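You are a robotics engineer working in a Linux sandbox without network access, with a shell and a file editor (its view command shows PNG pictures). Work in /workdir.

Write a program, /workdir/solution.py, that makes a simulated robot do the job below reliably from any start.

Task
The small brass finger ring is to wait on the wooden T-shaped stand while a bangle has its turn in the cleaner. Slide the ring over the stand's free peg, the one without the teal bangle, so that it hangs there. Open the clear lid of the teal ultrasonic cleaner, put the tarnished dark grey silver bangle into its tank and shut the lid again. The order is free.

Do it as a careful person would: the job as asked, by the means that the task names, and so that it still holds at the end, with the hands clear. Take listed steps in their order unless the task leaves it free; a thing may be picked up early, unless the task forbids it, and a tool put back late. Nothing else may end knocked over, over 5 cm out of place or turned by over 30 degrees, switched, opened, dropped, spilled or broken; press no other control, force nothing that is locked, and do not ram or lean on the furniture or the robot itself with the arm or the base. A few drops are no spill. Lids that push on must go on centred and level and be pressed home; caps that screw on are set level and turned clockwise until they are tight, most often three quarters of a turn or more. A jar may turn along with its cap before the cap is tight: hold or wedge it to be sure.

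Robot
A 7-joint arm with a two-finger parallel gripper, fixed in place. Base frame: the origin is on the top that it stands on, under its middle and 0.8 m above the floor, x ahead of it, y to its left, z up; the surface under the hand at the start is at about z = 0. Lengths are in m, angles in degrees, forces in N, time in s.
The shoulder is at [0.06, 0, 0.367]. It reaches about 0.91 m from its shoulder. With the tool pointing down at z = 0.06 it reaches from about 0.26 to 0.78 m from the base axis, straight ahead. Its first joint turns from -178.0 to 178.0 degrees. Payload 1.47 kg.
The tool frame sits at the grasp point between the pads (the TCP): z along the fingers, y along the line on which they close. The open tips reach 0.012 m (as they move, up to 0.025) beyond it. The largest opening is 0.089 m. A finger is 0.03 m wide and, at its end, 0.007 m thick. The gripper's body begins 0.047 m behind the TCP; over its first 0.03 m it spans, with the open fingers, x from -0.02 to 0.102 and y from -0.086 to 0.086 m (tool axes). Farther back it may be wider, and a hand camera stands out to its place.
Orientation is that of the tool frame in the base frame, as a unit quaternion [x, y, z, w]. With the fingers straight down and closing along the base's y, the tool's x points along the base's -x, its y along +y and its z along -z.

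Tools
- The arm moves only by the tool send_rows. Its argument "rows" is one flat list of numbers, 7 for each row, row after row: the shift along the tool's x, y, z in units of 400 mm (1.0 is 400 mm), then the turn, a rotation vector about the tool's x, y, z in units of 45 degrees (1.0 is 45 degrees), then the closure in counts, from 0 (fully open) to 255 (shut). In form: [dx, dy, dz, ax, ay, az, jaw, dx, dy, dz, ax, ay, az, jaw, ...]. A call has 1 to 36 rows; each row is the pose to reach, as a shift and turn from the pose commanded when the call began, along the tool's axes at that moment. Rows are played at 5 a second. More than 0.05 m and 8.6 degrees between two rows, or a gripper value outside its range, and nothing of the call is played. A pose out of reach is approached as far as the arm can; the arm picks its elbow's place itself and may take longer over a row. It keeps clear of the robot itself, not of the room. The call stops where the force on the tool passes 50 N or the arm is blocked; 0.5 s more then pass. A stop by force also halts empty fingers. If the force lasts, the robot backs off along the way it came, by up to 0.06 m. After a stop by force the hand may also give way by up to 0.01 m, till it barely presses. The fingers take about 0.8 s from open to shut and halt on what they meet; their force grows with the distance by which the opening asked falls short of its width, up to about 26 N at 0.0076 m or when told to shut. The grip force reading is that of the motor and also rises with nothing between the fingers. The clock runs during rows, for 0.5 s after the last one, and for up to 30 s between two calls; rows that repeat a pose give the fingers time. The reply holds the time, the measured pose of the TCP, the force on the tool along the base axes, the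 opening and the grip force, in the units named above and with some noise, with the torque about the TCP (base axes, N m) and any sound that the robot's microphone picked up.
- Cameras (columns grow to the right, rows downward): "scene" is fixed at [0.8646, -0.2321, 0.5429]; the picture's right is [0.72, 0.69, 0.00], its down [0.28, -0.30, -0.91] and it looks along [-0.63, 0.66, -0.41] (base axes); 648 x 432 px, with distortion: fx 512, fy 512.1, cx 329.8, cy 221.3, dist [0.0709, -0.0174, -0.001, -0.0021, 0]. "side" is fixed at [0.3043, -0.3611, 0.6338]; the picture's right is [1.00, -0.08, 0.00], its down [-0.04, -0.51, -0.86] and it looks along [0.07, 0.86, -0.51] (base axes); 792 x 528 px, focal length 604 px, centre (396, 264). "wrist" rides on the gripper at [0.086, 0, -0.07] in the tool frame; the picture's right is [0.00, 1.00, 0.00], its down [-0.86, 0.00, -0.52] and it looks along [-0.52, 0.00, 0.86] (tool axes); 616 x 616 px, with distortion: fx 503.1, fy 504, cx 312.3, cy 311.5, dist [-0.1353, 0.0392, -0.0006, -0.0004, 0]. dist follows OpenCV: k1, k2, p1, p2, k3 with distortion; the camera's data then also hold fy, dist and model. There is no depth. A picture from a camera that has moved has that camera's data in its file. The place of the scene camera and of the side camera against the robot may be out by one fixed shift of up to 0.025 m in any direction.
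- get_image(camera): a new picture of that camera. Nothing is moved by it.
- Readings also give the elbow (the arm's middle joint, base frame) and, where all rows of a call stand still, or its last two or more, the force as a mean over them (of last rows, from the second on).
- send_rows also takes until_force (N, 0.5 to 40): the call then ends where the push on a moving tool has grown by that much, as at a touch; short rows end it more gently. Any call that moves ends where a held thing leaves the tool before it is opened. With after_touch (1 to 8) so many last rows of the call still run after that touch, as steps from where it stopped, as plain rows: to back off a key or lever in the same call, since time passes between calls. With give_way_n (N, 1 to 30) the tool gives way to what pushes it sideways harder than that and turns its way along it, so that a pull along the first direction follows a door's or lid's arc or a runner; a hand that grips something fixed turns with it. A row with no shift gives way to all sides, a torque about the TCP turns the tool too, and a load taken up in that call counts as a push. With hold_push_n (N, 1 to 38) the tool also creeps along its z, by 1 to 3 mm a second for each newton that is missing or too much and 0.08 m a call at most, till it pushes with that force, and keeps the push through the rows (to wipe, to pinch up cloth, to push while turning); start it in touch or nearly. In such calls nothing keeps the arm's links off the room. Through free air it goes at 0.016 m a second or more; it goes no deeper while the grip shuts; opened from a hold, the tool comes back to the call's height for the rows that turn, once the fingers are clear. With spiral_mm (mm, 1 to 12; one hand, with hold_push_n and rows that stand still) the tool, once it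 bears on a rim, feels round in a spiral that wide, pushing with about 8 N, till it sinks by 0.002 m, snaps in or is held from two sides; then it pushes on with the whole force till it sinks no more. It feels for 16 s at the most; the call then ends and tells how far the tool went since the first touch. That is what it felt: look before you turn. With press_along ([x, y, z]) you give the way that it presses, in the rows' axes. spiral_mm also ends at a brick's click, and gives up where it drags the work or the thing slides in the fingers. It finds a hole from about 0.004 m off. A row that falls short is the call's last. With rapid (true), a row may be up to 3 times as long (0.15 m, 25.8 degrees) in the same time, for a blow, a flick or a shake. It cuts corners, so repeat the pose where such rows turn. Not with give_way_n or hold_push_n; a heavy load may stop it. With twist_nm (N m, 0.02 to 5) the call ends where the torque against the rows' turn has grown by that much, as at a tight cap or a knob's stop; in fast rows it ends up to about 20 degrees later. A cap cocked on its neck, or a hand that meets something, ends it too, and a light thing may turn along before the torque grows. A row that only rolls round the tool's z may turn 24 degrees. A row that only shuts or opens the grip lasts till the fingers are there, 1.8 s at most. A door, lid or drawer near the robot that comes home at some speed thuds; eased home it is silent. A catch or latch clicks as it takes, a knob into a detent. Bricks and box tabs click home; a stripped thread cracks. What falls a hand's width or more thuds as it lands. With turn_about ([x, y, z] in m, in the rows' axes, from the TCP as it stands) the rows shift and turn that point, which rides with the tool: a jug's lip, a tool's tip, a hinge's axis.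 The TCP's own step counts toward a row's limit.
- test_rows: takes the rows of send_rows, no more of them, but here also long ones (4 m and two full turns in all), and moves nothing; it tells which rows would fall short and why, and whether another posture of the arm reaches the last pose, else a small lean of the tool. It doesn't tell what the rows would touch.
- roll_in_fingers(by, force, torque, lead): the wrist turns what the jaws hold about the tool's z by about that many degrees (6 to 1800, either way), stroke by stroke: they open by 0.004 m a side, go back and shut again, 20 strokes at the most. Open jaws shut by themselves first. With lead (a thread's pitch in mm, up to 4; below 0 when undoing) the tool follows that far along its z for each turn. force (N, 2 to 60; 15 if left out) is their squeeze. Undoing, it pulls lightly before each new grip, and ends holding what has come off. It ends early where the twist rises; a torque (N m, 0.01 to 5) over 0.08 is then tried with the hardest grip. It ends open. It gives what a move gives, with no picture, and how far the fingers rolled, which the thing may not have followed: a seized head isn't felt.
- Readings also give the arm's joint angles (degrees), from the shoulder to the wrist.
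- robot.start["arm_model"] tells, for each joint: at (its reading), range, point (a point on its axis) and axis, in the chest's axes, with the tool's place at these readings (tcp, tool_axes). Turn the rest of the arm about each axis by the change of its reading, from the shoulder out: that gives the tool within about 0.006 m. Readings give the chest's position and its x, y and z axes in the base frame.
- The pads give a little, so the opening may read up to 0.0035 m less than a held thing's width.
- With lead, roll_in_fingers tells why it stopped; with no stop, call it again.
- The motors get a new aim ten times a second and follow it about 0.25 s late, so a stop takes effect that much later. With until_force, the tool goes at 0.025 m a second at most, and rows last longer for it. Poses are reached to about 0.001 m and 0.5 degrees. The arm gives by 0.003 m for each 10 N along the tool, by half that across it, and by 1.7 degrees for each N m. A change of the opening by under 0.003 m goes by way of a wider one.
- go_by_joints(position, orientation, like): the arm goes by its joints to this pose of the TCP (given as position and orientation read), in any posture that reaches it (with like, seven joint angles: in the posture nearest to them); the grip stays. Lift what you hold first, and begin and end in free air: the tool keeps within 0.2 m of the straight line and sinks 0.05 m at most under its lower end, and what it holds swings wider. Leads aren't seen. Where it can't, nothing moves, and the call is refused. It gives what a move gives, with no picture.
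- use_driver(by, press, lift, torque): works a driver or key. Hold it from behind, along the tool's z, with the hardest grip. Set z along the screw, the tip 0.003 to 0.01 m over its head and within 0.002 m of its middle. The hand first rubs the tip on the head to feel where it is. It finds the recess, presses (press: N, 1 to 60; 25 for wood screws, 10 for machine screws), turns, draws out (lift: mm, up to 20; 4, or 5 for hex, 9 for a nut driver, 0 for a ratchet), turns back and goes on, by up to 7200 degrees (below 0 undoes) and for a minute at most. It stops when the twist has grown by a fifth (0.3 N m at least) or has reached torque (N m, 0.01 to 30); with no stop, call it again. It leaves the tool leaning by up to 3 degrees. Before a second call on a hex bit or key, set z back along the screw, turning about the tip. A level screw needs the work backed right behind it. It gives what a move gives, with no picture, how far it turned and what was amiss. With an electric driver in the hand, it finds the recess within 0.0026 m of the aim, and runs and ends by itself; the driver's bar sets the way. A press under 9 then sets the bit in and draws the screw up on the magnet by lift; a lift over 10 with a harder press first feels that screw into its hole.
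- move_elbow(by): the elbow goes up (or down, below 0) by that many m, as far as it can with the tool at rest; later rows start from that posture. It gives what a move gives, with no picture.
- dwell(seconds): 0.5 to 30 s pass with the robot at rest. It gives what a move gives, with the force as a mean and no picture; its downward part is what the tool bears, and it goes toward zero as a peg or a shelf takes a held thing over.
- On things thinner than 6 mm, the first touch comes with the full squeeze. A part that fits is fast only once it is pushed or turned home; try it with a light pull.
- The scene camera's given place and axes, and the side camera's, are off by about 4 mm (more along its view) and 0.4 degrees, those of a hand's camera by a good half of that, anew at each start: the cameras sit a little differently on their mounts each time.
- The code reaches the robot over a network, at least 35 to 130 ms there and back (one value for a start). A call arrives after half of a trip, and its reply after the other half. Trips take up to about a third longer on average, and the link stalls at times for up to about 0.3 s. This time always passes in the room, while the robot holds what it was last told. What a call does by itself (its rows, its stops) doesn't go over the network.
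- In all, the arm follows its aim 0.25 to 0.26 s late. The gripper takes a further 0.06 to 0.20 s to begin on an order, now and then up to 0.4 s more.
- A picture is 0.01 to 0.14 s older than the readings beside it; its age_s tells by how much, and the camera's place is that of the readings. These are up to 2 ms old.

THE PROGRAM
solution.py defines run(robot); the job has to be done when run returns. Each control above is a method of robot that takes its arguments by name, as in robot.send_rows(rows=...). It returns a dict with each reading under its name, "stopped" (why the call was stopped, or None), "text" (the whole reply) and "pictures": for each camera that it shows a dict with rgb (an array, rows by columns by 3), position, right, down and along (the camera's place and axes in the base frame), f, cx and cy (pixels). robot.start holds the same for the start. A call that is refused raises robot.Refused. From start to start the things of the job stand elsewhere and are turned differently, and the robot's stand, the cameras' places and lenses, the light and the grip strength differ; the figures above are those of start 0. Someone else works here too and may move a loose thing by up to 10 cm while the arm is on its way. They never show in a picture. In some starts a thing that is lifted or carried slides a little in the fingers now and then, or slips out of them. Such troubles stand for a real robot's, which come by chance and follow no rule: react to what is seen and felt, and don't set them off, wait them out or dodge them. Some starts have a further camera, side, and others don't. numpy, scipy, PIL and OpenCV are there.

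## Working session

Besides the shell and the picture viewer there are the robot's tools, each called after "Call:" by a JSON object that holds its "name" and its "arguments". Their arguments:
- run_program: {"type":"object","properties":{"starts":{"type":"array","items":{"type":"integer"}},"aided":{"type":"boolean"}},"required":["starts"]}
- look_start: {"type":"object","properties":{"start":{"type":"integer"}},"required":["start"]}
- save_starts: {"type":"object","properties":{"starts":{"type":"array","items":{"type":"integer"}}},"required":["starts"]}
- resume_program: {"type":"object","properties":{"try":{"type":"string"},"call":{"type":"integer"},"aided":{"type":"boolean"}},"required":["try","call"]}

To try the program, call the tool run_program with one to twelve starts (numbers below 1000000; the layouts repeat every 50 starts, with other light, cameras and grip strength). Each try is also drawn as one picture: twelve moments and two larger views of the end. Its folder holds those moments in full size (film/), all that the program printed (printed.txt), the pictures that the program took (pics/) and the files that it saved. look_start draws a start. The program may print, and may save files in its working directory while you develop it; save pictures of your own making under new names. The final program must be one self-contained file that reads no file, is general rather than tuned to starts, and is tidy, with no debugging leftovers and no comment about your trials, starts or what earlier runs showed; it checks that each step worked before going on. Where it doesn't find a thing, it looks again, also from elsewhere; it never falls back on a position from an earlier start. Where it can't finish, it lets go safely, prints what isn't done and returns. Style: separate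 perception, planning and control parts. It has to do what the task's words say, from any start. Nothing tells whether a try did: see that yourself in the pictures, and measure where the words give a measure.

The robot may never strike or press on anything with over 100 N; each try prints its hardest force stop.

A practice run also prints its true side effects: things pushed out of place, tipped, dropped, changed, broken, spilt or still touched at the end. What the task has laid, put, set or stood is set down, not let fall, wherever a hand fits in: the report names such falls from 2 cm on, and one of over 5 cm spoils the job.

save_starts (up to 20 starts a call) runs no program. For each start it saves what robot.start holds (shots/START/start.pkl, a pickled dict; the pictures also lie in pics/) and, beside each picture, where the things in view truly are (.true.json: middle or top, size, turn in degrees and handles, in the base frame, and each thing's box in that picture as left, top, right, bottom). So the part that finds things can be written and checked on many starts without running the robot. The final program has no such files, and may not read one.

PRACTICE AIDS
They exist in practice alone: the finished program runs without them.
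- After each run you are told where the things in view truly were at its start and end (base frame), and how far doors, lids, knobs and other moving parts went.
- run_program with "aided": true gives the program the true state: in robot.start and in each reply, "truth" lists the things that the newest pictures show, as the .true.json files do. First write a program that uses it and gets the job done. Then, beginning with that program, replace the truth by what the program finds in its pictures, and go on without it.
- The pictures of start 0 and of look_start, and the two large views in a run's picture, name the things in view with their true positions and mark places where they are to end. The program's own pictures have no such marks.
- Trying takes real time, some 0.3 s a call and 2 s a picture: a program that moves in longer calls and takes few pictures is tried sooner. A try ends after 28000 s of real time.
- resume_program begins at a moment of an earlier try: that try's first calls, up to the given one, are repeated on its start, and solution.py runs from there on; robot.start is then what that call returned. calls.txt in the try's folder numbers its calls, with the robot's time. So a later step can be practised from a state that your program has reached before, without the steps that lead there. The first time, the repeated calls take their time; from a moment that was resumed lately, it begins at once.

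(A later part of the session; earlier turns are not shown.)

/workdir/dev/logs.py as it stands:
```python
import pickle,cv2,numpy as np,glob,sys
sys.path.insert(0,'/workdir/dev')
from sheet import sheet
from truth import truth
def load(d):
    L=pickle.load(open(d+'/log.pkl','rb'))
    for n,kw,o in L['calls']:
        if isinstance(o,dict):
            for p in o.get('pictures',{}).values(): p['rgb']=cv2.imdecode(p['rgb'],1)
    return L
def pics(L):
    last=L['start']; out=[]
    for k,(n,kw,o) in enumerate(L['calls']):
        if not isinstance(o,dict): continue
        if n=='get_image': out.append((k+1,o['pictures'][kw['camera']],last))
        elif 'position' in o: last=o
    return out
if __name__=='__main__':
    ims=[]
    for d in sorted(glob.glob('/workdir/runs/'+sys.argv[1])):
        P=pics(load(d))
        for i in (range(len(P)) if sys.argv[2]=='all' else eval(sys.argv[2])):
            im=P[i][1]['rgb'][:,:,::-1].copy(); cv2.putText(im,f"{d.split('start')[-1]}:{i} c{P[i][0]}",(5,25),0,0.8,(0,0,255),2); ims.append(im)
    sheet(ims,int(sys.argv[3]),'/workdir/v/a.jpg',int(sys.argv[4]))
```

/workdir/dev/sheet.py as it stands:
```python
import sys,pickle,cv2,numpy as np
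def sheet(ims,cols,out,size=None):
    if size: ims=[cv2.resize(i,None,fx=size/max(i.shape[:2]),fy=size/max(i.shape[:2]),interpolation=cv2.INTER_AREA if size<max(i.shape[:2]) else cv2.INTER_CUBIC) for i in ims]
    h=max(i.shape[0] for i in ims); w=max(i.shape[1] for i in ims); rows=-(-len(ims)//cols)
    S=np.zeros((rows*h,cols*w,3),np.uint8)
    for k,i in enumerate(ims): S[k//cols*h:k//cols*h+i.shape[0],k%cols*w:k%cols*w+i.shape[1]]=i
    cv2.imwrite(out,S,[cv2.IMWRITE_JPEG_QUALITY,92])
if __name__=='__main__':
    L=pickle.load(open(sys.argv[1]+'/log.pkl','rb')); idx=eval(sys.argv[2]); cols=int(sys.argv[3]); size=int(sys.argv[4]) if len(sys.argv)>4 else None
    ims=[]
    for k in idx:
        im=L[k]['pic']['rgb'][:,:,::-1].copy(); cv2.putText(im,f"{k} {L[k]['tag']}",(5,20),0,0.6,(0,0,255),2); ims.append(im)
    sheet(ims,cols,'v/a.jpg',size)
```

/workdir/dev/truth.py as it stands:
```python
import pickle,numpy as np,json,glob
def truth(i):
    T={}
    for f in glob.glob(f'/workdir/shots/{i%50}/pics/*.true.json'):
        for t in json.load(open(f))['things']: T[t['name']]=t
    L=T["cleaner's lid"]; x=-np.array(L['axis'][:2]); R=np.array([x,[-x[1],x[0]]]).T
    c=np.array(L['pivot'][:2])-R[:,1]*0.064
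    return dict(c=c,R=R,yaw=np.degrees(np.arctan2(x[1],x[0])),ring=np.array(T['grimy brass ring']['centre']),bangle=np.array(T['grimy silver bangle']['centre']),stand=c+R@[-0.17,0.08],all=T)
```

Call:
{"name": "run_program", "arguments": {"starts": [156,129,165,167,168,170,171,174,175,177,178,182]}}

```text
start 156: the program ran to its end; ended at 372 s after 190 calls; force stops 0; side effects: none; picture: runs/047_start156/film.png
truly, at the start (base frame, m): grimy brass ring middle [0.685, 0.081, 0.002], turned -27.0 degrees; right peg of the stand top [0.497, 0.43, 0.215], turned 0.0 degrees; cleaner's lid middle [0.61, 0.358, 0.095], turned to -0.0 degrees (shut 0.0, open 100.0); grimy silver bangle middle [0.813, 0.239, 0.002], turned 100.0 degrees; ear wire middle [0.461, 0.125, 0.001], turned 64.0 degrees; findings dish middle [0.39, 0.16, 0.014], turned 0.0 degrees; small wooden bead middle [0.356, 0.227, 0.002], turned 155.0 degrees; cleaner's time key middle [0.57, 0.28, 0.035], slid to -0.0 (shut 0.0, open 0.002); silver thread spool middle [0.259, 0.187, 0.012], turned -178.0 degrees
truly, at the end (base frame, m): grimy brass ring middle [0.498, 0.43, 0.208], turned -2.0 degrees; right peg of the stand top [0.498, 0.43, 0.215], turned 0.0 degrees; cleaner's lid middle [0.61, 0.358, 0.095], turned to -0.0 degrees (shut 0.0, open 100.0); grimy silver bangle middle [0.611, 0.361, 0.038], turned 85.0 degrees; cleaner's tank top [0.61, 0.36, 0.035], turned 0.0 degrees; ultrasonic cleaner middle [0.61, 0.341, 0.046], turned 0.0 degrees; cleaner's start key middle [0.65, 0.28, 0.035], slid to -0.0 (shut 0.0, open 0.002); cleaner's time key middle [0.57, 0.28, 0.035], slid to -0.0 (shut 0.0, open 0.002); enamelled bangle middle [0.393, 0.444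, 0.191], turned 0.0 degrees; display stand middle [0.443, 0.44, 0.114], turned 0.0 degrees; UV lamp middle [0.825, 0.38, 0.036], turned 0.0 degrees; UV lamp's start key middle [0.865, 0.35, 0.073], slid to -0.0 (shut 0.0, open 0.002); ultrasonic cleaner cord middle [0.612, 0.519, 0.011]; UV lamp's drawer middle [0.825, 0.355, 0.018], slid to 0.0 (shut 0.0, open 0.085); ultrasonic cleaner plug middle [0.62, 0.598, 0.08], turned 0.0 degrees; resin bezel pendant middle [0.76, 0.163, 0.002], turned 0.0 degrees
truly, parts that move: cleaner's lid turns from 0 (shut) to 100 (open) degrees: -0 at the start, -0 to 97.9 on the way, -0 at the end; cleaner's time key slides from 0 (shut) to 2 (open) mm: -0 at the start, -0 to -0 on the way, -0 at the end; earring hook turns from -100 (shut) to 100 (open) degrees: -0 at the start, -0 to -0 on the way, -0 at the end; cleaner's start key slides from 0 (shut) to 2 (open) mm: -0 at the start, -0 to -0 on the way, -0 at the end; UV lamp's start key slides from 0 (shut) to 2 (open) mm: -0 at the start, -0 to -0 on the way, -0 at the end; UV lamp's drawer slides from 0 (shut) to 85 (open) mm: 0 at the start, 0 to 0 on the way, 0 at the end; polisher's switch turns from -10 (shut) to 10 (open) degrees: -10 at the start, -10 to -10 on the way, -10 at the end
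pattern [0.8  0.28 0.26]
pattern [0.39 0.37 0.34 0.33 0.33 0.26]
The job is done.

start 129: the program ran to its end; ended at 283 s after 152 calls; force stops 0; side effects: none; picture: runs/047_start129/film.png
truly, at the start (base frame, m): grimy brass ring middle [0.408, 0.074, 0.002], turned -157.0 degrees; right peg of the stand top [0.447, 0.43, 0.215], turned 0.0 degrees; cleaner's lid middle [0.56, 0.358, 0.095], turned to -0.0 degrees (shut 0.0, open 100.0); grimy silver bangle middle [0.539, 0.079, 0.002], turned 121.0 degrees; cleaner's tank top [0.56, 0.36, 0.035], turned 0.0 degrees; ear wire middle [0.411, 0.125, 0.001], turned 64.0 degrees; cleaner's time key middle [0.52, 0.28, 0.035], slid to -0.0 (shut 0.0, open 0.002); findings dish middle [0.34, 0.16, 0.014], turned 0.0 degrees; cleaner's start key middle [0.6, 0.28, 0.035], slid to -0.0 (shut 0.0, open 0.002); enamelled bangle middle [0.343, 0.444, 0.191], turned 0.0 degrees; resin bezel pendant middle [0.71, 0.163, 0.002], turned 0.0 degrees; ultrasonic cleaner middle [0.56, 0.341, 0.046], turned 0.0 degrees
truly, at the end (base frame, m): grimy brass ring middle [0.447, 0.428, 0.208], turned 179.0 degrees; right peg of the stand top [0.447, 0.43, 0.215], turned 0.0 degrees; cleaner's lid middle [0.56, 0.358, 0.095], turned to -0.0 degrees (shut 0.0, open 100.0); grimy silver bangle middle [0.559, 0.359, 0.038], turned 136.0 degrees; cleaner's tank top [0.56, 0.36, 0.035], turned 0.0 degrees; ultrasonic cleaner middle [0.56, 0.341, 0.046], turned 0.0 degrees; cleaner's time key middle [0.52, 0.28, 0.035], slid to -0.0 (shut 0.0, open 0.002); cleaner's start key middle [0.6, 0.28, 0.035], slid to -0.0 (shut 0.0, open 0.002); enamelled bangle middle [0.343, 0.444, 0.191], turned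 0.0 degrees; display stand middle [0.393, 0.44, 0.114], turned 0.0 degrees; UV lamp middle [0.775, 0.38, 0.036], turned 0.0 degrees; ultrasonic cleaner cord middle [0.562, 0.519, 0.011]; UV lamp's start key middle [0.815, 0.35, 0.073], slid to -0.0 (shut 0.0, open 0.002); UV lamp's drawer middle [0.775, 0.355, 0.018], slid to 0.0 (shut 0.0, open 0.085); ultrasonic cleaner plug middle [0.57, 0.598, 0.08], turned 0.0 degrees; resin bezel pendant middle [0.71, 0.163, 0.002], turned 0.0 degrees
truly, parts that move: cleaner's lid turns from 0 (shut) to 100 (open) degrees: -0 at the start, -0 to 97.9 on the way, -0 at the end; cleaner's time key slides from 0 (shut) to 2 (open) mm: -0 at the start, -0 to -0 on the way, -0 at the end; cleaner's start key slides from 0 (shut) to 2 (open) mm: -0 at the start, -0 to -0 on the way, -0 at the end; earring hook turns from -100 (shut) to 100 (open) degrees: -0 at the start, -0 to -0 on the way, -0 at the end; UV lamp's start key slides from 0 (shut) to 2 (open) mm: -0 at the start, -0 to -0 on the way, -0 at the end; UV lamp's drawer slides from 0 (shut) to 85 (open) mm: 0 at the start, 0 to 0 on the way, 0 at the end
pattern [0.85 0.29 0.26]
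pattern [0.96 0.71 0.56 0.54 0.48 0.39 0.37 0.36]
The job is done.

start 165: the program ran to its end; ended at 350 s after 191 calls; force stops 0; side effects: none; picture: runs/047_start165/film.png
truly, at the start (base frame, m): grimy brass ring middle [0.611, 0.053, 0.002], turned 13.0 degrees; right peg of the stand top [0.447, 0.43, 0.215], turned 0.0 degrees; cleaner's lid middle [0.56, 0.358, 0.095], turned to -0.0 degrees (shut 0.0, open 100.0); grimy silver bangle middle [0.469, 0.138, 0.002], turned -178.0 degrees; cleaner's tank top [0.56, 0.36, 0.035], turned 0.0 degrees; enamelled bangle middle [0.343, 0.444, 0.191], turned 0.0 degrees; display stand middle [0.393, 0.44, 0.114], turned 0.0 degrees; amber resin bead middle [0.244, 0.436, 0.012], turned 0.0 degrees; whole cowrie shell middle [0.259, 0.403, 0.005], turned -89.0 degrees; pliers handle middle [0.216, 0.447, 0.01], turned to -0.0 degrees (shut 0.0, open 26.0); ground-open cowrie shell middle [0.241, 0.404, 0.005], turned -96.0 degrees; ground-open cowrie shell middle [0.252, 0.383, 0.006], turned -30.0 degrees; ear wire middle [0.289, 0.407, 0.001], turned -129.0 degrees; small wooden bead middle [0.295, 0.392, 0.002], turned -152.0 degrees; ear wire middle [0.225, 0.439, 0.003], turned -79.0 degrees; ear wire middle [0.219, 0.437, 0.004], turned 74.0 degrees
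truly, at the end (base frame, m): grimy brass ring middle [0.448, 0.428, 0.208], turned 1.0 degrees; right peg of the stand top [0.448, 0.43, 0.215], turned 0.0 degrees; cleaner's lid middle [0.56, 0.358, 0.095], turned to -0.0 degrees (shut 0.0, open 100.0); grimy silver bangle middle [0.56, 0.357, 0.038], turned -149.0 degrees; cleaner's tank top [0.56, 0.36, 0.035], turned 0.0 degrees; ultrasonic cleaner middle [0.56, 0.341, 0.046], turned 0.0 degrees; cleaner's time key middle [0.52, 0.28, 0.035], slid to -0.0 (shut 0.0, open 0.002); cleaner's start key middle [0.6, 0.28, 0.035], slid to -0.0 (shut 0.0, open 0.002); enamelled bangle middle [0.343, 0.444, 0.191], turned 0.0 degrees; display stand middle [0.393, 0.44, 0.114], turned 0.0 degrees; UV lamp middle [0.775, 0.38, 0.036], turned 0.0 degrees; ultrasonic cleaner cord middle [0.562, 0.519, 0.011]; UV lamp's start key middle [0.815, 0.35, 0.073], slid to -0.0 (shut 0.0, open 0.002); ultrasonic cleaner plug middle [0.57, 0.598, 0.08], turned 0.0 degrees; UV lamp's drawer middle [0.775, 0.355, 0.018], slid to 0.0 (shut 0.0, open 0.085); resin bezel pendant middle [0.71, 0.163, 0.002], turned 0.0 degrees
truly, parts that move: cleaner's lid turns from 0 (shut) to 100 (open) degrees: -0 at the start, -0 to 98.9 on the way, -0 at the end; pliers handle turns from 0 (shut) to 26 (open) degrees: -0 at the start, -0 to -0 on the way, -0 at the end; cleaner's time key slides from 0 (shut) to 2 (open) mm: -0 at the start, -0 to -0 on the way, -0 at the end; earring hook turns from -100 (shut) to 100 (open) degrees: -0 at the start, -0 to -0 on the way, -0 at the end; cleaner's start key slides from 0 (shut) to 2 (open) mm: -0 at the start, -0 to -0 on the way, -0 at the end; UV lamp's start key slides from 0 (shut) to 2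 (open) mm: -0 at the start, -0 to -0 on the way, -0 at the end; UV lamp's drawer slides from 0 (shut) to 85 (open) mm: 0 at the start, 0 to 0 on the way, 0 at the end; polisher's switch turns from -10 (shut) to 10 (open) degrees: -10 at the start, -10 to -10 on the way, -10 at the end
pattern [0.8  0.29 0.26 0.26]
pattern [0.95 0.71 0.48 0.47 0.47 0.38 0.37 0.37]
hang_ring: stopped in row 12: the held thing left the tool; the commanded pose is now the measured one
check_hold: the ring slipped out of the fingers
The job is done.

start 167: the program ran to its end; ended at 284 s after 157 calls; force stops 0; side effects: none; picture: runs/047_start167/film.png
truly, at the start (base frame, m): grimy brass ring middle [0.278, 0.042, 0.002], turned 33.0 degrees; right peg of the stand top [0.447, 0.43, 0.215], turned 0.0 degrees; cleaner's lid middle [0.56, 0.358, 0.095], turned to -0.0 degrees (shut 0.0, open 100.0); grimy silver bangle middle [0.386, 0.058, 0.002], turned -28.0 degrees; cleaner's tank top [0.56, 0.36, 0.035], turned 0.0 degrees; enamelled bangle middle [0.343, 0.444, 0.191], turned 0.0 degrees; display stand middle [0.393, 0.44, 0.114], turned 0.0 degrees; amber resin bead middle [0.244, 0.436, 0.012], turned 0.0 degrees; pliers handle middle [0.216, 0.447, 0.01], turned to -0.0 degrees (shut 0.0, open 26.0); round-nose pliers middle [0.183, 0.465, 0.008], turned 0.0 degrees; abalone shell middle [0.154, 0.457, 0.008], turned 0.0 degrees; spiral bead middle [0.211, 0.394, 0.006], turned -3.0 degrees; spiral bead earring middle [0.199, 0.392, 0.006], turned 0.0 degrees; ground-open cowrie shell middle [0.241, 0.404, 0.005], turned -96.0 degrees; brooch needle middle [0.18, 0.408, 0.002], turned to -0.0 degrees (shut 0.0, open 120.0); whole cowrie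 shell middle [0.259, 0.403, 0.005], turned -89.0 degrees
truly, at the end (base frame, m): grimy brass ring middle [0.447, 0.426, 0.208], turned -1.0 degrees; right peg of the stand top [0.447, 0.43, 0.215], turned 0.0 degrees; cleaner's lid middle [0.56, 0.358, 0.095], turned to -0.0 degrees (shut 0.0, open 100.0); grimy silver bangle middle [0.56, 0.358, 0.038], turned -12.0 degrees; cleaner's tank top [0.56, 0.36, 0.035], turned 0.0 degrees; ultrasonic cleaner middle [0.56, 0.341, 0.046], turned 0.0 degrees; cleaner's time key middle [0.52, 0.28, 0.035], slid to -0.0 (shut 0.0, open 0.002); cleaner's start key middle [0.6, 0.28, 0.035], slid to -0.0 (shut 0.0, open 0.002); enamelled bangle middle [0.343, 0.444, 0.191], turned 0.0 degrees; display stand middle [0.393, 0.44, 0.114], turned 0.0 degrees; UV lamp middle [0.775, 0.38, 0.036], turned 0.0 degrees; ultrasonic cleaner cord middle [0.562, 0.519, 0.011]; UV lamp's start key middle [0.815, 0.35, 0.073], slid to -0.0 (shut 0.0, open 0.002); ultrasonic cleaner plug middle [0.57, 0.598, 0.08], turned 0.0 degrees; UV lamp's drawer middle [0.775, 0.355, 0.018], slid to 0.0 (shut 0.0, open 0.085); resin bezel pendant middle [0.71, 0.163, 0.002], turned 0.0 degrees
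truly, parts that move: cleaner's lid turns from 0 (shut) to 100 (open) degrees: -0 at the start, -0 to 98.2 on the way, -0 at the end; pliers handle turns from 0 (shut) to 26 (open) degrees: -0 at the start, -0 to -0 on the way, -0 at the end; brooch needle turns from 0 (shut) to 120 (open) degrees: -0 at the start, -0 to -0 on the way, -0 at the end; cleaner's time key slides from 0 (shut) to 2 (open) mm: -0 at the start, -0 to -0 on the way, -0 at the end; earring hook turns from -100 (shut) to 100 (open) degrees: -0 at the start, -0 to -0 on the way, -0 at the end; cleaner's start key slides from 0 (shut) to 2 (open) mm: -0 at the start, -0 to -0 on the way, -0 at the end; UV lamp's start key slides from 0 (shut) to 2 (open) mm: -0 at the start, -0 to -0 on the way, -0 at the end; UV lamp's drawer slides from 0 (shut) to 85 (open) mm: 0 at the start, 0 to 0 on the way, 0 at the end
pattern [0.8  0.28 0.26]
pattern [0.9  0.72 0.47 0.46 0.38 0.37 0.36 0.33]
The job is done.

start 168: the program ran to its end; ended at 456 s after 254 calls; force stops 0; side effects: none; picture: runs/047_start168/film.png
truly, at the start (base frame, m): grimy brass ring middle [0.452, 0.17, 0.002], turned 94.0 degrees; right peg of the stand top [0.447, 0.43, 0.215], turned 0.0 degrees; cleaner's lid middle [0.56, 0.358, 0.095], turned to -0.0 degrees (shut 0.0, open 100.0); grimy silver bangle middle [0.503, 0.046, 0.002], turned -115.0 degrees; cleaner's tank top [0.56, 0.36, 0.035], turned 0.0 degrees; ear wire middle [0.411, 0.125, 0.001], turned 64.0 degrees; findings dish middle [0.34, 0.16, 0.014], turned 0.0 degrees
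truly, at the end (base frame, m): grimy brass ring middle [0.448, 0.427, 0.208], turned 1.0 degrees; right peg of the stand top [0.447, 0.43, 0.215], turned 0.0 degrees; cleaner's lid middle [0.56, 0.358, 0.095], turned to -0.0 degrees (shut 0.0, open 100.0); grimy silver bangle middle [0.559, 0.36, 0.038], turned -101.0 degrees; cleaner's tank top [0.56, 0.36, 0.035], turned 0.0 degrees; ultrasonic cleaner middle [0.56, 0.341, 0.046], turned 0.0 degrees; cleaner's start key middle [0.6, 0.28, 0.035], slid to -0.0 (shut 0.0, open 0.002); cleaner's time key middle [0.52, 0.28, 0.035], slid to -0.0 (shut 0.0, open 0.002); enamelled bangle middle [0.343, 0.444, 0.191], turned 0.0 degrees; display stand middle [0.393, 0.44, 0.114], turned 0.0 degrees; UV lamp middle [0.775, 0.38, 0.036], turned 0.0 degrees; ultrasonic cleaner cord middle [0.562, 0.519, 0.011]; UV lamp's start key middle [0.815, 0.35, 0.073], slid to -0.0 (shut 0.0, open 0.002); ultrasonic cleaner plug middle [0.57, 0.598, 0.08], turned 0.0 degrees; UV lamp's drawer middle [0.775, 0.355, 0.018], slid to 0.0 (shut 0.0, open 0.085); resin bezel pendant middle [0.71, 0.163, 0.002], turned 0.0 degrees
truly, parts that move: cleaner's lid turns from 0 (shut) to 100 (open) degrees: -0 at the start, -0 to 98.3 on the way, -0 at the end; cleaner's time key slides from 0 (shut) to 2 (open) mm: -0 at the start, -0 to -0 on the way, -0 at the end; cleaner's start key slides from 0 (shut) to 2 (open) mm: -0 at the start, -0 to -0 on the way, -0 at the end; earring hook turns from -100 (shut) to 100 (open) degrees: -0 at the start, -0 to -0 on the way, -0 at the end; UV lamp's start key slides from 0 (shut) to 2 (open) mm: -0 at the start, -0 to -0 on the way, -0 at the end; UV lamp's drawer slides from 0 (shut) to 85 (open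) mm: 0 at the start, 0 to 0 on the way, 0 at the end
pattern [0.9  0.32 0.28 0.26]
pattern [0.6  0.52 0.45 0.44 0.31 0.29 0.29 0.29]
pattern [0.89 0.32 0.29 0.25]
pattern [0.29 0.28 0.26]
pattern [0.84 0.3  0.27 0.25]
pattern [0.95 0.7  0.55 0.52 0.46 0.41 0.35 0.35]
hang_ring: stopped in row 6: the held thing left the tool; the commanded pose is now the measured one
check_hold: the ring slipped out of the fingers
load_bangle: stopped in row 9: the held thing left the tool; the commanded pose is now the measured one
check_hold: the bangle slipped out of the fingers
load_bangle: stopped in row 3: the held thing left the tool; the commanded pose is now the measured one
check_hold: the bangle slipped out of the fingers
The job is done.

start 170: the program ran to its end; ended at 397 s after 223 calls; force stops 0; side effects: none; picture: runs/047_start170/film.png
truly, at the start (base frame, m): grimy brass ring middle [0.273, 0.073, 0.002], turned 156.0 degrees; right peg of the stand top [0.397, 0.43, 0.215], turned 0.0 degrees; cleaner's lid middle [0.51, 0.358, 0.095], turned to -0.0 degrees (shut 0.0, open 100.0); grimy silver bangle middle [0.443, 0.063, 0.002], turned -4.0 degrees; cleaner's tank top [0.51, 0.36, 0.035], turned 0.0 degrees; enamelled bangle middle [0.293, 0.444, 0.191], turned 0.0 degrees; ear wire middle [0.361, 0.125, 0.001], turned 64.0 degrees; findings dish middle [0.29, 0.16, 0.014], turned 0.0 degrees; cleaner's time key middle [0.47, 0.28, 0.035], slid to -0.0 (shut 0.0, open 0.002)
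truly, at the end (base frame, m): grimy brass ring middle [0.398, 0.427, 0.208], turned -179.0 degrees; right peg of the stand top [0.398, 0.43, 0.215], turned 0.0 degrees; cleaner's lid middle [0.51, 0.358, 0.095], turned to -0.0 degrees (shut 0.0, open 100.0); grimy silver bangle middle [0.509, 0.363, 0.038], turned -32.0 degrees; cleaner's tank top [0.51, 0.36, 0.035], turned 0.0 degrees; ultrasonic cleaner middle [0.51, 0.341, 0.046], turned 0.0 degrees; cleaner's start key middle [0.55, 0.28, 0.035], slid to -0.0 (shut 0.0, open 0.002); cleaner's time key middle [0.47, 0.28, 0.035], slid to -0.0 (shut 0.0, open 0.002); enamelled bangle middle [0.293, 0.444, 0.191], turned 0.0 degrees; display stand middle [0.343, 0.44, 0.114], turned 0.0 degrees; UV lamp middle [0.725, 0.38, 0.036], turned 0.0 degrees; ultrasonic cleaner cord middle [0.512, 0.519, 0.011]; UV lamp's start key middle [0.765, 0.35, 0.073], slid to -0.0 (shut 0.0, open 0.002); ultrasonic cleaner plug middle [0.52, 0.598, 0.08], turned 0.0 degrees; UV lamp's drawer middle [0.725, 0.355, 0.018], slid to 0.0 (shut 0.0, open 0.085); resin bezel pendant middle [0.66, 0.163, 0.002], turned 0.0 degrees
truly, parts that move: cleaner's lid turns from 0 (shut) to 100 (open) degrees: -0 at the start, -0 to 97.9 on the way, -0 at the end; cleaner's time key slides from 0 (shut) to 2 (open) mm: -0 at the start, -0 to -0 on the way, -0 at the end; cleaner's start key slides from 0 (shut) to 2 (open) mm: -0 at the start, -0 to -0 on the way, -0 at the end; UV lamp's start key slides from 0 (shut) to 2 (open) mm: -0 at the start, -0 to -0 on the way, -0 at the end; UV lamp's drawer slides from 0 (shut) to 85 (open) mm: 0 at the start, 0 to 0 on the way, 0 at the end; earring hook turns from -100 (shut) to 100 (open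) degrees: -0 at the start, -0 to -0 on the way, -0 at the end
pattern [0.89 0.25 0.25 0.25]
pattern [0.97 0.7  0.54 0.5  0.42 0.38 0.37 0.25]
hang_ring: stopped in row 12: the held thing left the tool; the commanded pose is now the measured one
check_hold: the ring slipped out of the fingers
load_bangle: stopped in row 4: the held thing left the tool; the commanded pose is now the measured one
check_hold: the bangle slipped out of the fingers
The job is done.

start 171: the program ran to its end; ended at 587 s after 336 calls; force stops 0; side effects: none; picture: runs/047_start171/film.png
truly, at the start (base frame, m): grimy brass ring middle [0.471, 0.409, 0.002], turned 107.0 degrees; right peg of the stand top [0.624, 0.016, 0.215], turned -135.0 degrees; cleaner's lid middle [0.494, -0.013, 0.095], turned to -0.0 degrees (shut 0.0, open 100.0); grimy silver bangle middle [0.291, 0.333, 0.002], turned 135.0 degrees; UV lamp's start key middle [0.308, -0.187, 0.073], slid to -0.0 (shut 0.0, open 0.002); UV lamp middle [0.357, -0.18, 0.036], turned -135.0 degrees; UV lamp plug middle [0.515, -0.331, 0.08], turned -135.0 degrees; polishing motor middle [0.216, -0.322, 0.065], turned -135.0 degrees; UV lamp's drawer middle [0.339, -0.162, 0.018], slid to 0.0 (shut 0.0, open 0.085); polishing motor plug middle [0.387, -0.458, 0.08], turned -135.0 degrees; felt wheel middle [0.173, -0.364, 0.082], turned to -0.0 degrees (shut 0.0, open 360.0); polisher's switch middle [0.214, -0.232, 0.024], turned to -10.0 degrees (shut -10.0, open 10.0); UV lamp cord middle [0.467, -0.28, 0.011]; ultrasonic cleaner plug middle [0.656, -0.189, 0.08], turned -135.0 degrees; cleaner's start key middle [0.41, 0.014, 0.035], slid to -0.0 (shut 0.0, open 0.002); polishing motor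 cord middle [0.344, -0.403, 0.011]
truly, at the end (base frame, m): grimy brass ring middle [0.622, 0.018, 0.208], turned 50.0 degrees; right peg of the stand top [0.624, 0.016, 0.215], turned -135.0 degrees; cleaner's lid middle [0.494, -0.013, 0.095], turned to -0.0 degrees (shut 0.0, open 100.0); grimy silver bangle middle [0.494, -0.015, 0.038], turned 84.0 degrees; cleaner's tank top [0.495, -0.014, 0.035], turned -135.0 degrees; ultrasonic cleaner middle [0.482, -0.001, 0.046], turned -135.0 degrees; cleaner's time key middle [0.467, 0.071, 0.035], slid to -0.0 (shut 0.0, open 0.002); cleaner's start key middle [0.41, 0.014, 0.035], slid to -0.0 (shut 0.0, open 0.002); enamelled bangle middle [0.708, 0.08, 0.191], turned -135.0 degrees; display stand middle [0.67, 0.047, 0.114], turned -135.0 degrees; UV lamp middle [0.357, -0.18, 0.036], turned -135.0 degrees; ultrasonic cleaner cord middle [0.606, -0.128, 0.011]; ultrasonic cleaner plug middle [0.656, -0.189, 0.08], turned -135.0 degrees; UV lamp's start key middle [0.308, -0.187, 0.073], slid to -0.0 (shut 0.0, open 0.002); UV lamp's drawer middle [0.339, -0.162, 0.018], slid to 0.0 (shut 0.0, open 0.085); resin bezel pendant middle [0.249, 0.019, 0.002], turned -135.0 degrees
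truly, parts that move: cleaner's lid turns from 0 (shut) to 100 (open) degrees: -0 at the start, -0 to 97.8 on the way, -0 at the end; UV lamp's start key slides from 0 (shut) to 2 (open) mm: -0 at the start, -0 to -0 on the way, -0 at the end; UV lamp's drawer slides from 0 (shut) to 85 (open) mm: 0 at the start, 0 to 0 on the way, 0 at the end; felt wheel turns from 0 (shut) to 360 (open) degrees: -0 at the start, -0 to -0 on the way, -0 at the end; polisher's switch turns from -10 (shut) to 10 (open) degrees: -10 at the start, -10 to -10 on the way, -10 at the end; cleaner's start key slides from 0 (shut) to 2 (open) mm: -0 at the start, -0 to -0 on the way, -0 at the end; cleaner's time key slides from 0 (shut) to 2 (open) mm: -0 at the start, -0 to -0 on the way, -0 at the end; earring hook turns from -100 (shut) to 100 (open) degrees: -0 at the start, -0 to -0 on the way, -0 at the end
pattern [0.87 0.3 ]
pattern [0.97 0.68 0.53 0.36 0.33 0.31 0.29 0.28]
hang_ring: stopped in row 5: the held thing left the tool; the commanded pose is now the measured one
check_hold: the ring slipped out of the fingers
hang_ring: stopped in row 10: the held thing left the tool; the commanded pose is now the measured one
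check_hold: the ring slipped out of the fingers
hang_ring: stopped in row 3: the held thing left the tool; the commanded pose is now the measured one
check_hold: the ring slipped out of the fingers
load_bangle: stopped in row 6: the held thing left the tool; the commanded pose is now the measured one
check_hold: the bangle slipped out of the fingers
load_bangle: stopped in row 4: the held thing left the tool; the commanded pose is now the measured one
check_hold: the bangle slipped out of the fingers
The job is done.

start 174: the program ran to its end; ended at 436 s after 238 calls; force stops 0; side effects: none; picture: runs/047_start174/film.png
truly, at the start (base frame, m): grimy brass ring middle [0.435, 0.058, 0.002], turned 47.0 degrees; right peg of the stand top [0.397, 0.43, 0.215], turned 0.0 degrees; cleaner's lid middle [0.51, 0.358, 0.095], turned to -0.0 degrees (shut 0.0, open 100.0); grimy silver bangle middle [0.444, -0.043, 0.002], turned -50.0 degrees; cleaner's tank top [0.51, 0.36, 0.035], turned 0.0 degrees; ear wire middle [0.361, 0.125, 0.001], turned 64.0 degrees; findings dish middle [0.29, 0.16, 0.014], turned 0.0 degrees
truly, at the end (base frame, m): grimy brass ring middle [0.398, 0.427, 0.208], turned 4.0 degrees; right peg of the stand top [0.397, 0.43, 0.215], turned 0.0 degrees; cleaner's lid middle [0.51, 0.358, 0.095], turned to -0.0 degrees (shut 0.0, open 100.0); grimy silver bangle middle [0.509, 0.361, 0.038], turned -20.0 degrees; cleaner's tank top [0.51, 0.36, 0.035], turned 0.0 degrees; ultrasonic cleaner middle [0.51, 0.341, 0.046], turned 0.0 degrees; cleaner's time key middle [0.47, 0.28, 0.035], slid to -0.0 (shut 0.0, open 0.002); cleaner's start key middle [0.55, 0.28, 0.035], slid to -0.0 (shut 0.0,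 open 0.002); enamelled bangle middle [0.293, 0.444, 0.191], turned 0.0 degrees; display stand middle [0.343, 0.44, 0.114], turned 0.0 degrees; UV lamp middle [0.725, 0.38, 0.036], turned 0.0 degrees; ultrasonic cleaner cord middle [0.512, 0.519, 0.011]; UV lamp's start key middle [0.765, 0.35, 0.073], slid to -0.0 (shut 0.0, open 0.002); ultrasonic cleaner plug middle [0.52, 0.598, 0.08], turned 0.0 degrees; UV lamp's drawer middle [0.725, 0.355, 0.018], slid to 0.0 (shut 0.0, open 0.085); resin bezel pendant middle [0.66, 0.163, 0.002], turned 0.0 degrees
truly, parts that move: cleaner's lid turns from 0 (shut) to 100 (open) degrees: -0 at the start, -0 to 98.6 on the way, -0 at the end; cleaner's time key slides from 0 (shut) to 2 (open) mm: -0 at the start, -0 to -0 on the way, -0 at the end; cleaner's start key slides from 0 (shut) to 2 (open) mm: -0 at the start, -0 to -0 on the way, -0 at the end; UV lamp's start key slides from 0 (shut) to 2 (open) mm: -0 at the start, -0 to -0 on the way, -0 at the end; UV lamp's drawer slides from 0 (shut) to 85 (open) mm: 0 at the start, 0 to 0 on the way, 0 at the end; earring hook turns from -100 (shut) to 100 (open) degrees: -0 at the start, -0 to -0 on the way, -0 at the end; threaded wooden bead turns from -3 (shut) to 317 (open) degrees: 0 at the start, 0 to 0 on the way, 0 at the end
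pattern [0.68 0.33 0.31 0.28]
pattern []
pattern [0.69 0.3  0.28 0.26]
pattern []
pattern [0.84 0.28 0.26 0.26]
pattern [0.92 0.66 0.64 0.48 0.45 0.37 0.34]
hang_ring: stopped in row 6: the held thing left the tool; the commanded pose is now the measured one
check_hold: the ring slipped out of the fingers
hang_ring: stopped in row 8: the held thing left the tool; the commanded pose is now the measured one
check_hold: the ring slipped out of the fingers
The job is done.

start 175: the program ran to its end; ended at 313 s after 164 calls; force stops 0; side effects: none; picture: runs/047_start175/film.png
truly, at the start (base frame, m): grimy brass ring middle [0.656, 0.22, 0.002], turned -113.0 degrees; right peg of the stand top [0.497, 0.43, 0.215], turned 0.0 degrees; cleaner's lid middle [0.61, 0.358, 0.095], turned to -0.0 degrees (shut 0.0, open 100.0); grimy silver bangle middle [0.618, 0.005, 0.002], turned 35.0 degrees; cleaner's tank top [0.61, 0.36, 0.035], turned 0.0 degrees
truly, at the end (base frame, m): grimy brass ring middle [0.498, 0.429, 0.208], turned 165.0 degrees; right peg of the stand top [0.498, 0.43, 0.215], turned 0.0 degrees; cleaner's lid middle [0.61, 0.358, 0.095], turned to -0.0 degrees (shut 0.0, open 100.0); grimy silver bangle middle [0.611, 0.359, 0.038], turned 50.0 degrees; cleaner's tank top [0.61, 0.36, 0.035], turned 0.0 degrees; ultrasonic cleaner middle [0.61, 0.341, 0.046], turned 0.0 degrees; cleaner's start key middle [0.65, 0.28, 0.035], slid to -0.0 (shut 0.0, open 0.002); cleaner's time key middle [0.57, 0.28, 0.035], slid to -0.0 (shut 0.0, open 0.002); enamelled bangle middle [0.393, 0.444, 0.191], turned 0.0 degrees; display stand middle [0.443, 0.44, 0.114], turned 0.0 degrees; UV lamp middle [0.825, 0.38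, 0.036], turned 0.0 degrees; ultrasonic cleaner cord middle [0.612, 0.519, 0.011]; UV lamp's start key middle [0.865, 0.35, 0.073], slid to -0.0 (shut 0.0, open 0.002); UV lamp's drawer middle [0.825, 0.355, 0.018], slid to 0.0 (shut 0.0, open 0.085); ultrasonic cleaner plug middle [0.62, 0.598, 0.08], turned 0.0 degrees; resin bezel pendant middle [0.76, 0.163, 0.002], turned 0.0 degrees
truly, parts that move: cleaner's lid turns from 0 (shut) to 100 (open) degrees: -0 at the start, -0 to 98 on the way, -0 at the end; cleaner's time key slides from 0 (shut) to 2 (open) mm: -0 at the start, -0 to -0 on the way, -0 at the end; earring hook turns from -100 (shut) to 100 (open) degrees: -0 at the start, -0 to -0 on the way, -0 at the end; cleaner's start key slides from 0 (shut) to 2 (open) mm: -0 at the start, -0 to -0 on the way, -0 at the end; UV lamp's start key slides from 0 (shut) to 2 (open) mm: -0 at the start, -0 to -0 on the way, -0 at the end; UV lamp's drawer slides from 0 (shut) to 85 (open) mm: 0 at the start, 0 to 0 on the way, 0 at the end; polisher's switch turns from -10 (shut) to 10 (open) degrees: -10 at the start, -10 to -10 on the way, -10 at the end
pattern [0.86 0.33 0.29 0.29 0.28 0.27 0.25]
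pattern [0.31 0.31 0.31 0.31 0.3  0.25 0.25]
pattern [0.86 0.34 0.29 0.28 0.25 0.25]
pattern [0.3  0.29 0.29 0.29]
pattern [0.81 0.31]
pattern [0.96 0.73 0.5  0.38 0.35 0.34 0.27]
The job is done.

start 177: the program ran to its end; ended at 336 s after 181 calls; force stops 0; side effects: none; picture: runs/047_start177/film.png
truly, at the start (base frame, m): grimy brass ring middle [0.508, 0.043, 0.002], turned 72.0 degrees; right peg of the stand top [0.447, 0.43, 0.215], turned 0.0 degrees; cleaner's lid middle [0.56, 0.358, 0.095], turned to -0.0 degrees (shut 0.0, open 100.0); grimy silver bangle middle [0.49, 0.127, 0.002], turned 78.0 degrees; cleaner's tank top [0.56, 0.36, 0.035], turned 0.0 degrees; enamelled bangle middle [0.343, 0.444, 0.191], turned 0.0 degrees; display stand middle [0.393, 0.44, 0.114], turned 0.0 degrees; amber resin bead middle [0.244, 0.436, 0.012], turned 0.0 degrees; pliers handle middle [0.216, 0.447, 0.01], turned to -0.0 degrees (shut 0.0, open 26.0); round-nose pliers middle [0.183, 0.465, 0.008], turned 0.0 degrees
truly, at the end (base frame, m): grimy brass ring middle [0.447, 0.427, 0.208], turned 180.0 degrees; right peg of the stand top [0.448, 0.43, 0.215], turned 0.0 degrees; cleaner's lid middle [0.56, 0.358, 0.095], turned to -0.0 degrees (shut 0.0, open 100.0); grimy silver bangle middle [0.559, 0.357, 0.038], turned 79.0 degrees; cleaner's tank top [0.56, 0.36, 0.035], turned 0.0 degrees; ultrasonic cleaner middle [0.56, 0.341, 0.046], turned 0.0 degrees; cleaner's start key middle [0.6, 0.28, 0.035], slid to -0.0 (shut 0.0, open 0.002); cleaner's time key middle [0.52, 0.28, 0.035], slid to -0.0 (shut 0.0, open 0.002); enamelled bangle middle [0.343, 0.444, 0.191], turned 0.0 degrees; display stand middle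 [0.393, 0.44, 0.114], turned 0.0 degrees; UV lamp middle [0.775, 0.38, 0.036], turned 0.0 degrees; ultrasonic cleaner cord middle [0.562, 0.519, 0.011]; UV lamp's start key middle [0.815, 0.35, 0.073], slid to -0.0 (shut 0.0, open 0.002); UV lamp's drawer middle [0.775, 0.355, 0.018], slid to 0.0 (shut 0.0, open 0.085); ultrasonic cleaner plug middle [0.57, 0.598, 0.08], turned 0.0 degrees; resin bezel pendant middle [0.71, 0.163, 0.002], turned 0.0 degrees
truly, parts that move: cleaner's lid turns from 0 (shut) to 100 (open) degrees: -0 at the start, -0 to 97.7 on the way, -0 at the end; pliers handle turns from 0 (shut) to 26 (open) degrees: -0 at the start, -0 to -0 on the way, -0 at the end; cleaner's time key slides from 0 (shut) to 2 (open) mm: -0 at the start, -0 to -0 on the way, -0 at the end; earring hook turns from -100 (shut) to 100 (open) degrees: -0 at the start, -0 to -0 on the way, -0 at the end; cleaner's start key slides from 0 (shut) to 2 (open) mm: -0 at the start, -0 to -0 on the way, -0 at the end; UV lamp's start key slides from 0 (shut) to 2 (open) mm: -0 at the start, -0 to -0 on the way, -0 at the end; UV lamp's drawer slides from 0 (shut) to 85 (open) mm: 0 at the start, 0 to 0 on the way, 0 at the end
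pattern [0.83 0.28 0.28 0.27]
pattern [0.98 0.71 0.57 0.53 0.46 0.41 0.39 0.38]
hang_ring: stopped in row 4: the held thing left the tool; the commanded pose is now the measured one
check_hold: the ring slipped out of the fingers
load_bangle: stopped in row 11: the held thing left the tool; the commanded pose is now the measured one
check_hold: the bangle slipped out of the fingers
The job is done.

start 178: the program ran to its end; ended at 267 s after 145 calls; force stops 0; side effects: none; picture: runs/047_start178/film.png
truly, at the start (base frame, m): grimy brass ring middle [0.656, 0.08, 0.002], turned 126.0 degrees; right peg of the stand top [0.497, 0.43, 0.215], turned 0.0 degrees; cleaner's lid middle [0.61, 0.358, 0.095], turned to -0.0 degrees (shut 0.0, open 100.0); grimy silver bangle middle [0.441, -0.009, 0.002], turned -48.0 degrees; cleaner's tank top [0.61, 0.36, 0.035], turned 0.0 degrees; enamelled bangle middle [0.393, 0.444, 0.191], turned 0.0 degrees; display stand middle [0.443, 0.44, 0.114], turned 0.0 degrees; amber resin bead middle [0.294, 0.436, 0.012], turned 0.0 degrees; pliers handle middle [0.266, 0.447, 0.01], turned to -0.0 degrees (shut 0.0, open 26.0); ground-open cowrie shell middle [0.291, 0.404, 0.005], turned -96.0 degrees; whole cowrie shell middle [0.309, 0.403, 0.005], turned -89.0 degrees; spiral bead middle [0.261, 0.394, 0.006], turned -3.0 degrees; ground-open cowrie shell middle [0.302, 0.383, 0.006], turned -30.0 degrees; spiral bead earring middle [0.249, 0.392, 0.006], turned 0.0 degrees; ear wire middle [0.269, 0.437, 0.004], turned 74.0 degrees; round-nose pliers middle [0.233, 0.465, 0.008], turned 0.0 degrees
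truly, at the end (base frame, m): grimy brass ring middle [0.497, 0.427, 0.208], turned -177.0 degrees; right peg of the stand top [0.498, 0.43, 0.215], turned 0.0 degrees; cleaner's lid middle [0.61, 0.358, 0.095], turned to -0.0 degrees (shut 0.0, open 100.0); grimy silver bangle middle [0.611, 0.36, 0.038], turned -34.0 degrees; cleaner's tank top [0.61, 0.36, 0.035], turned 0.0 degrees; ultrasonic cleaner middle [0.61, 0.341, 0.046], turned 0.0 degrees; cleaner's start key middle [0.65, 0.28, 0.035], slid to -0.0 (shut 0.0, open 0.002); cleaner's time key middle [0.57, 0.28, 0.035], slid to -0.0 (shut 0.0, open 0.002); enamelled bangle middle [0.393, 0.444, 0.191], turned 0.0 degrees; display stand middle [0.443, 0.44, 0.114], turned 0.0 degrees; UV lamp middle [0.825, 0.38, 0.036], turned 0.0 degrees; ultrasonic cleaner cord middle [0.612, 0.519, 0.011]; UV lamp's start key middle [0.865, 0.35, 0.073], slid to -0.0 (shut 0.0, open 0.002); ultrasonic cleaner plug middle [0.62, 0.598, 0.08], turned 0.0 degrees; UV lamp's drawer middle [0.825, 0.355, 0.018], slid to 0.0 (shut 0.0, open 0.085); resin bezel pendant middle [0.76, 0.163, 0.002], turned 0.0 degrees
truly, parts that move: cleaner's lid turns from 0 (shut) to 100 (open) degrees: -0 at the start, -0 to 98.3 on the way, -0 at the end; pliers handle turns from 0 (shut) to 26 (open) degrees: -0 at the start, -0 to -0 on the way, -0 at the end; earring hook turns from -100 (shut) to 100 (open) degrees: -0 at the start, -0 to -0 on the way, -0 at the end; cleaner's time key slides from 0 (shut) to 2 (open) mm: -0 at the start, -0 to -0 on the way, -0 at the end; cleaner's start key slides from 0 (shut) to 2 (open) mm: -0 at the start, -0 to -0 on the way, -0 at the end; UV lamp's start key slides from 0 (shut) to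 2 (open) mm: -0 at the start, -0 to -0 on the way, -0 at the end; UV lamp's drawer slides from 0 (shut) to 85 (open) mm: 0 at the start, 0 to 0 on the way, 0 at the end; polisher's switch turns from -10 (shut) to 10 (open) degrees: -10 at the start, -10 to -10 on the way, -10 at the end
pattern [0.89 0.33 0.26 0.26 0.25 0.25]
pattern [0.97 0.72 0.37 0.34 0.26]
The job is done.

start 182: the program ran to its end; ended at 359 s after 194 calls; force stops 0; side effects: none; picture: runs/047_start182/film.png
truly, at the start (base frame, m): grimy brass ring middle [0.613, 0.212, 0.002], turned 9.0 degrees; right peg of the stand top [0.497, 0.43, 0.215], turned 0.0 degrees; cleaner's lid middle [0.61, 0.358, 0.095], turned to -0.0 degrees (shut 0.0, open 100.0); grimy silver bangle middle [0.47, 0.009, 0.002], turned 75.0 degrees; cleaner's tank top [0.61, 0.36, 0.035], turned 0.0 degrees
truly, at the end (base frame, m): grimy brass ring middle [0.498, 0.426, 0.208], turned 177.0 degrees; right peg of the stand top [0.498, 0.43, 0.215], turned 0.0 degrees; cleaner's lid middle [0.61, 0.358, 0.095], turned to -0.0 degrees (shut 0.0, open 100.0); grimy silver bangle middle [0.609, 0.36, 0.038], turned 90.0 degrees; cleaner's tank top [0.61, 0.36, 0.035], turned 0.0 degrees; ultrasonic cleaner middle [0.61, 0.341, 0.046], turned 0.0 degrees; cleaner's start key middle [0.65, 0.28, 0.035], slid to -0.0 (shut 0.0, open 0.002); cleaner's time key middle [0.57, 0.28, 0.035], slid to -0.0 (shut 0.0, open 0.002); enamelled bangle middle [0.393, 0.444, 0.191], turned 0.0 degrees; display stand middle [0.443, 0.44, 0.114], turned 0.0 degrees; UV lamp middle [0.825, 0.38, 0.036], turned 0.0 degrees; UV lamp's start key middle [0.865, 0.35, 0.073], slid to -0.0 (shut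 0.0, open 0.002); ultrasonic cleaner cord middle [0.612, 0.519, 0.011]; UV lamp's drawer middle [0.825, 0.355, 0.018], slid to 0.0 (shut 0.0, open 0.085); ultrasonic cleaner plug middle [0.62, 0.598, 0.08], turned 0.0 degrees; resin bezel pendant middle [0.76, 0.163, 0.002], turned 0.0 degrees
truly, parts that move: cleaner's lid turns from 0 (shut) to 100 (open) degrees: -0 at the start, -0 to 98.2 on the way, -0 at the end; cleaner's time key slides from 0 (shut) to 2 (open) mm: -0 at the start, -0 to -0 on the way, -0 at the end; threaded glass bead turns from -152 (shut) to 168 (open) degrees: -0 at the start, -0 to -0 on the way, -0 at the end; earring hook turns from -100 (shut) to 100 (open) degrees: -0 at the start, -0 to -0 on the way, -0 at the end; cleaner's start key slides from 0 (shut) to 2 (open) mm: -0 at the start, -0 to -0 on the way, -0 at the end; UV lamp's start key slides from 0 (shut) to 2 (open) mm: -0 at the start, -0 to -0 on the way, -0 at the end; UV lamp's drawer slides from 0 (shut) to 85 (open) mm: 0 at the start, 0 to 0 on the way, 0 at the end
pattern [0.89 0.49 0.34 0.29 0.27 0.27 0.26]
pattern [0.47 0.45 0.38 0.37 0.34 0.31 0.31 0.3 ]
pattern [0.85 0.3  0.27 0.27 0.26 0.25]
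pattern [0.31 0.3  0.3  0.3  0.3 ]
pattern [0.84 0.32 0.26 0.26 0.25]
pattern [0.95 0.7  0.52 0.36 0.34 0.33]
hang_ring: stopped in row 10: the held thing left the tool; the commanded pose is now the measured one
check_hold: the ring slipped out of the fingers
The job is done.
```

```bash
cd /workdir && cat runs/047_start156/dev.txt | cut -c1-200 | grep -v "trim\|travel" | head -90; ls runs/047_start156 runs/047_start156/pics | head -50
```

```text
== get_bearings
mount [1.7 0.7 4.1] [0. 0. 0.] 0.8202764976958525
    ring [0.6861 0.0827 0.002 ] strength 1.09 support 1.00 96 [0.093 0.045] mismatch 0.44
    bangle [0.8145 0.2409 0.002 ] strength 0.30 support 0.98 96 [0.027 0.011] mismatch 0.39
pattern [0.8  0.28 0.26]
   fixture [610.8 362.    0.1] [  -0.     0.  -179.9] 0.54 343
   fixture [610.9 362.1   0. ] [ 0.  -0.   0.1] 0.75 346
pattern [0.39 0.37 0.34 0.33 0.33 0.26]
   fixture [441.3 442.9   1.5] [ -0.3  -1.3 179.7] 0.52 304
   fixture [441.1 442.7   2.5] [0.3 1.3 0. ] 0.95 370
== open_lid
  cleaner [610.8 359.8  -0.1] [ 0.  -0.   0.1] support 0.83 319
    swings [(0, 15, 0.152), (0, 25, 0.161)]
    lid at 97.7 [ 59.6  50.7 -27.   63.9   5.2  62.6  39.5] [-1.5 -0.5  0.6]
  cleaner [611.  359.9  -0.2] [ 0. -0. -0.] support 0.86 317
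    tab [-0.   0.4  0. ] [-0. -0.  0.] support 0.23 57 contrast 0.71
== hang_ring
  stand [439.4 442.2   2.3] [0.4 1.5 0.1] support 0.92 467
    teal 0.84 0.00
    ring [0.6858 0.0818 0.002 ] strength 1.62 support 1.00 96 [0.123 0.058] mismatch 0.16
    ring [0.6858 0.0818 0.002 ] strength 1.63 support 1.00 96 [0.123 0.058] mismatch 0.16
    ring [0.6859 0.0805 0.002 ] strength 1.58 support 0.88 96 [0.112 0.05 ] mismatch 0.27
    reach (240, 0, 0.0325, 0.024, True) cost 0.12
    ring [0.685  0.0807 0.002 ] strength 1.92 support 0.95 96 [0.141 0.067] mismatch 0.26
    ring [0.685  0.0808 0.002 ] strength 2.09 support 0.95 96 [0.148 0.072] mismatch 0.32
    touch [ 1.  -0.4  0. ] growth 0.0004
    gripped 0.0238 8.5 [ 0.9 -0.3 -0.3]
      low 0.035 0 (0.1, 0.9) 9 room 0.007 doubt 0
    rim touch [-1.   0.7 -0.4] 0.0238 8.4
    straight 0.018613603368150156
    held ring [-2.1  0.2 10.7] [ 1.8 -0.3 -0. ] support 0.72 78 gap 0.0238
  stand [439.7 442.4   1.8] [ 0.3  1.6 -0.1] tip [497.6 403.7 218.1] support 0.88 819
    held ring [-1.6  0.3 10.4] [-0.8  2.1 -0. ] support 0.54 78 gap 0.0238
  ring on peg [ -0.5 -13.6  -3.4] support 0.92 402
  stand [439.6 442.1   1.9] [ 0.3  1.5 -0.1] support 0.89 466
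    teal 0.88 0.00
    hanging [ 52.7  -9.  207. ] [91.8  0.  -0.6] support 0.65 96
== load_bangle
    bangle [0.8135 0.2399 0.002 ] strength 0.50 support 0.93 96 [0.017 0.007] mismatch 0.18
    bangle [0.8135 0.2399 0.002 ] strength 0.50 support 0.93 96 [0.017 0.007] mismatch 0.18
    bangle [0.8132 0.2403 0.002 ] strength 0.68 support 0.62 96 [0.019 0.007] mismatch 0.18
    reach (225, -22, 0.018, 0.004, False) cost 2.99
    bangle [0.8125 0.2387 0.002 ] strength 0.72 support 0.95 96 [0.035 0.013] mismatch 0.58
    bangle [0.8131 0.2388 0.002 ] strength 0.57 support 0.86 87 [0.042 0.016] mismatch 0.77
    touch [-0.3  0.1 -0.5] growth -0.0004
    gripped 0.0039 24.4 [-0.2  0.5 -0.3]
      low 0.035 0 (0.1, 0.9) 6 room 0.019 doubt 0
    bangle [0.6627 0.1758 0.002 ] strength 0.61 support 0.88 96 [0.026 0.011] mismatch 0.38
    bangle [0.6627 0.1758 0.002 ] strength 0.62 support 0.88 96 [0.026 0.011] mismatch 0.38
    bangle [0.6631 0.1747 0.002 ] strength 0.60 support 0.82 96 [0.025 0.008] mismatch 0.31
    reach (285, 0, 0.08, 0.068, True) cost 0.13
    bangle [0.6625 0.1747 0.002 ] strength 0.87 support 0.93 96 [0.033 0.011] mismatch 0.49
    bangle [0.6622 0.1746 0.002 ] strength 0.74 support 0.92 96 [0.035 0.012] mismatch 0.56
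    touch [ 0.1 -0.1  3.4] growth 0.0036
    gripped 0.0676 8.4 [ 0.  -0.8 -0.3]
      low 0.035 0 (0.1, 0.9) 3 room 0.012 doubt 0
    tank touch 0.0014
  cleaner [610.6 360.8  -0. ] [ 0. -0. -0.] support 0.83 325
    tank 0.38 [ 1.  1. 37.]
== shut_lid
    swings [(0, 15, 0.153), (0, 25, 0.162)]
    lid at 0.7 [-32.7  75.8  49.3  93.9  44.4  46.4 -47.3] [0.5 0.3 1.8]
  cleaner [610.8 359.5  -0.2] [ 0.  -0.  -0.1] support 0.85 318
    tab [-0.1  0.4 -0.3] [-0. -0. -0.] support 0.72 57 contrast 3.58
The job is done.
runs/047_start156:
calls.txt
dev.txt
film
film.png
log.pkl
pics
printed.txt
solution.py

runs/047_start156/pics:
000_scene.json
000_scene.png
000_side.json
000_side.png
000_wrist.json
000_wrist.png
006_wrist.json
006_wrist.png
009_wrist.json
009_wrist.png
013_wrist.json
013_wrist.png
018_wrist.json
018_wrist.png
049_wrist.json
049_wrist.png
058_wrist.json
058_wrist.png
065_wrist.json
065_wrist.png
070_wrist.json
070_wrist.png
078_wrist.json
078_wrist.png
081_wrist.json
081_wrist.png
101_wrist.json
101_wrist.png
111_wrist.json
111_wrist.png
126_wrist.json
126_wrist.png
132_wrist.json
132_wrist.png
138_wrist.json
138_wrist.png
151_wrist.json
151_wrist.png
154_wrist.json
```

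```bash
cd /workdir && python dev/logs.py 047_start156 "[0,1,2,3,4,5,6,7,8,9,10,11]" 4 400
```

```text
(no output)
```

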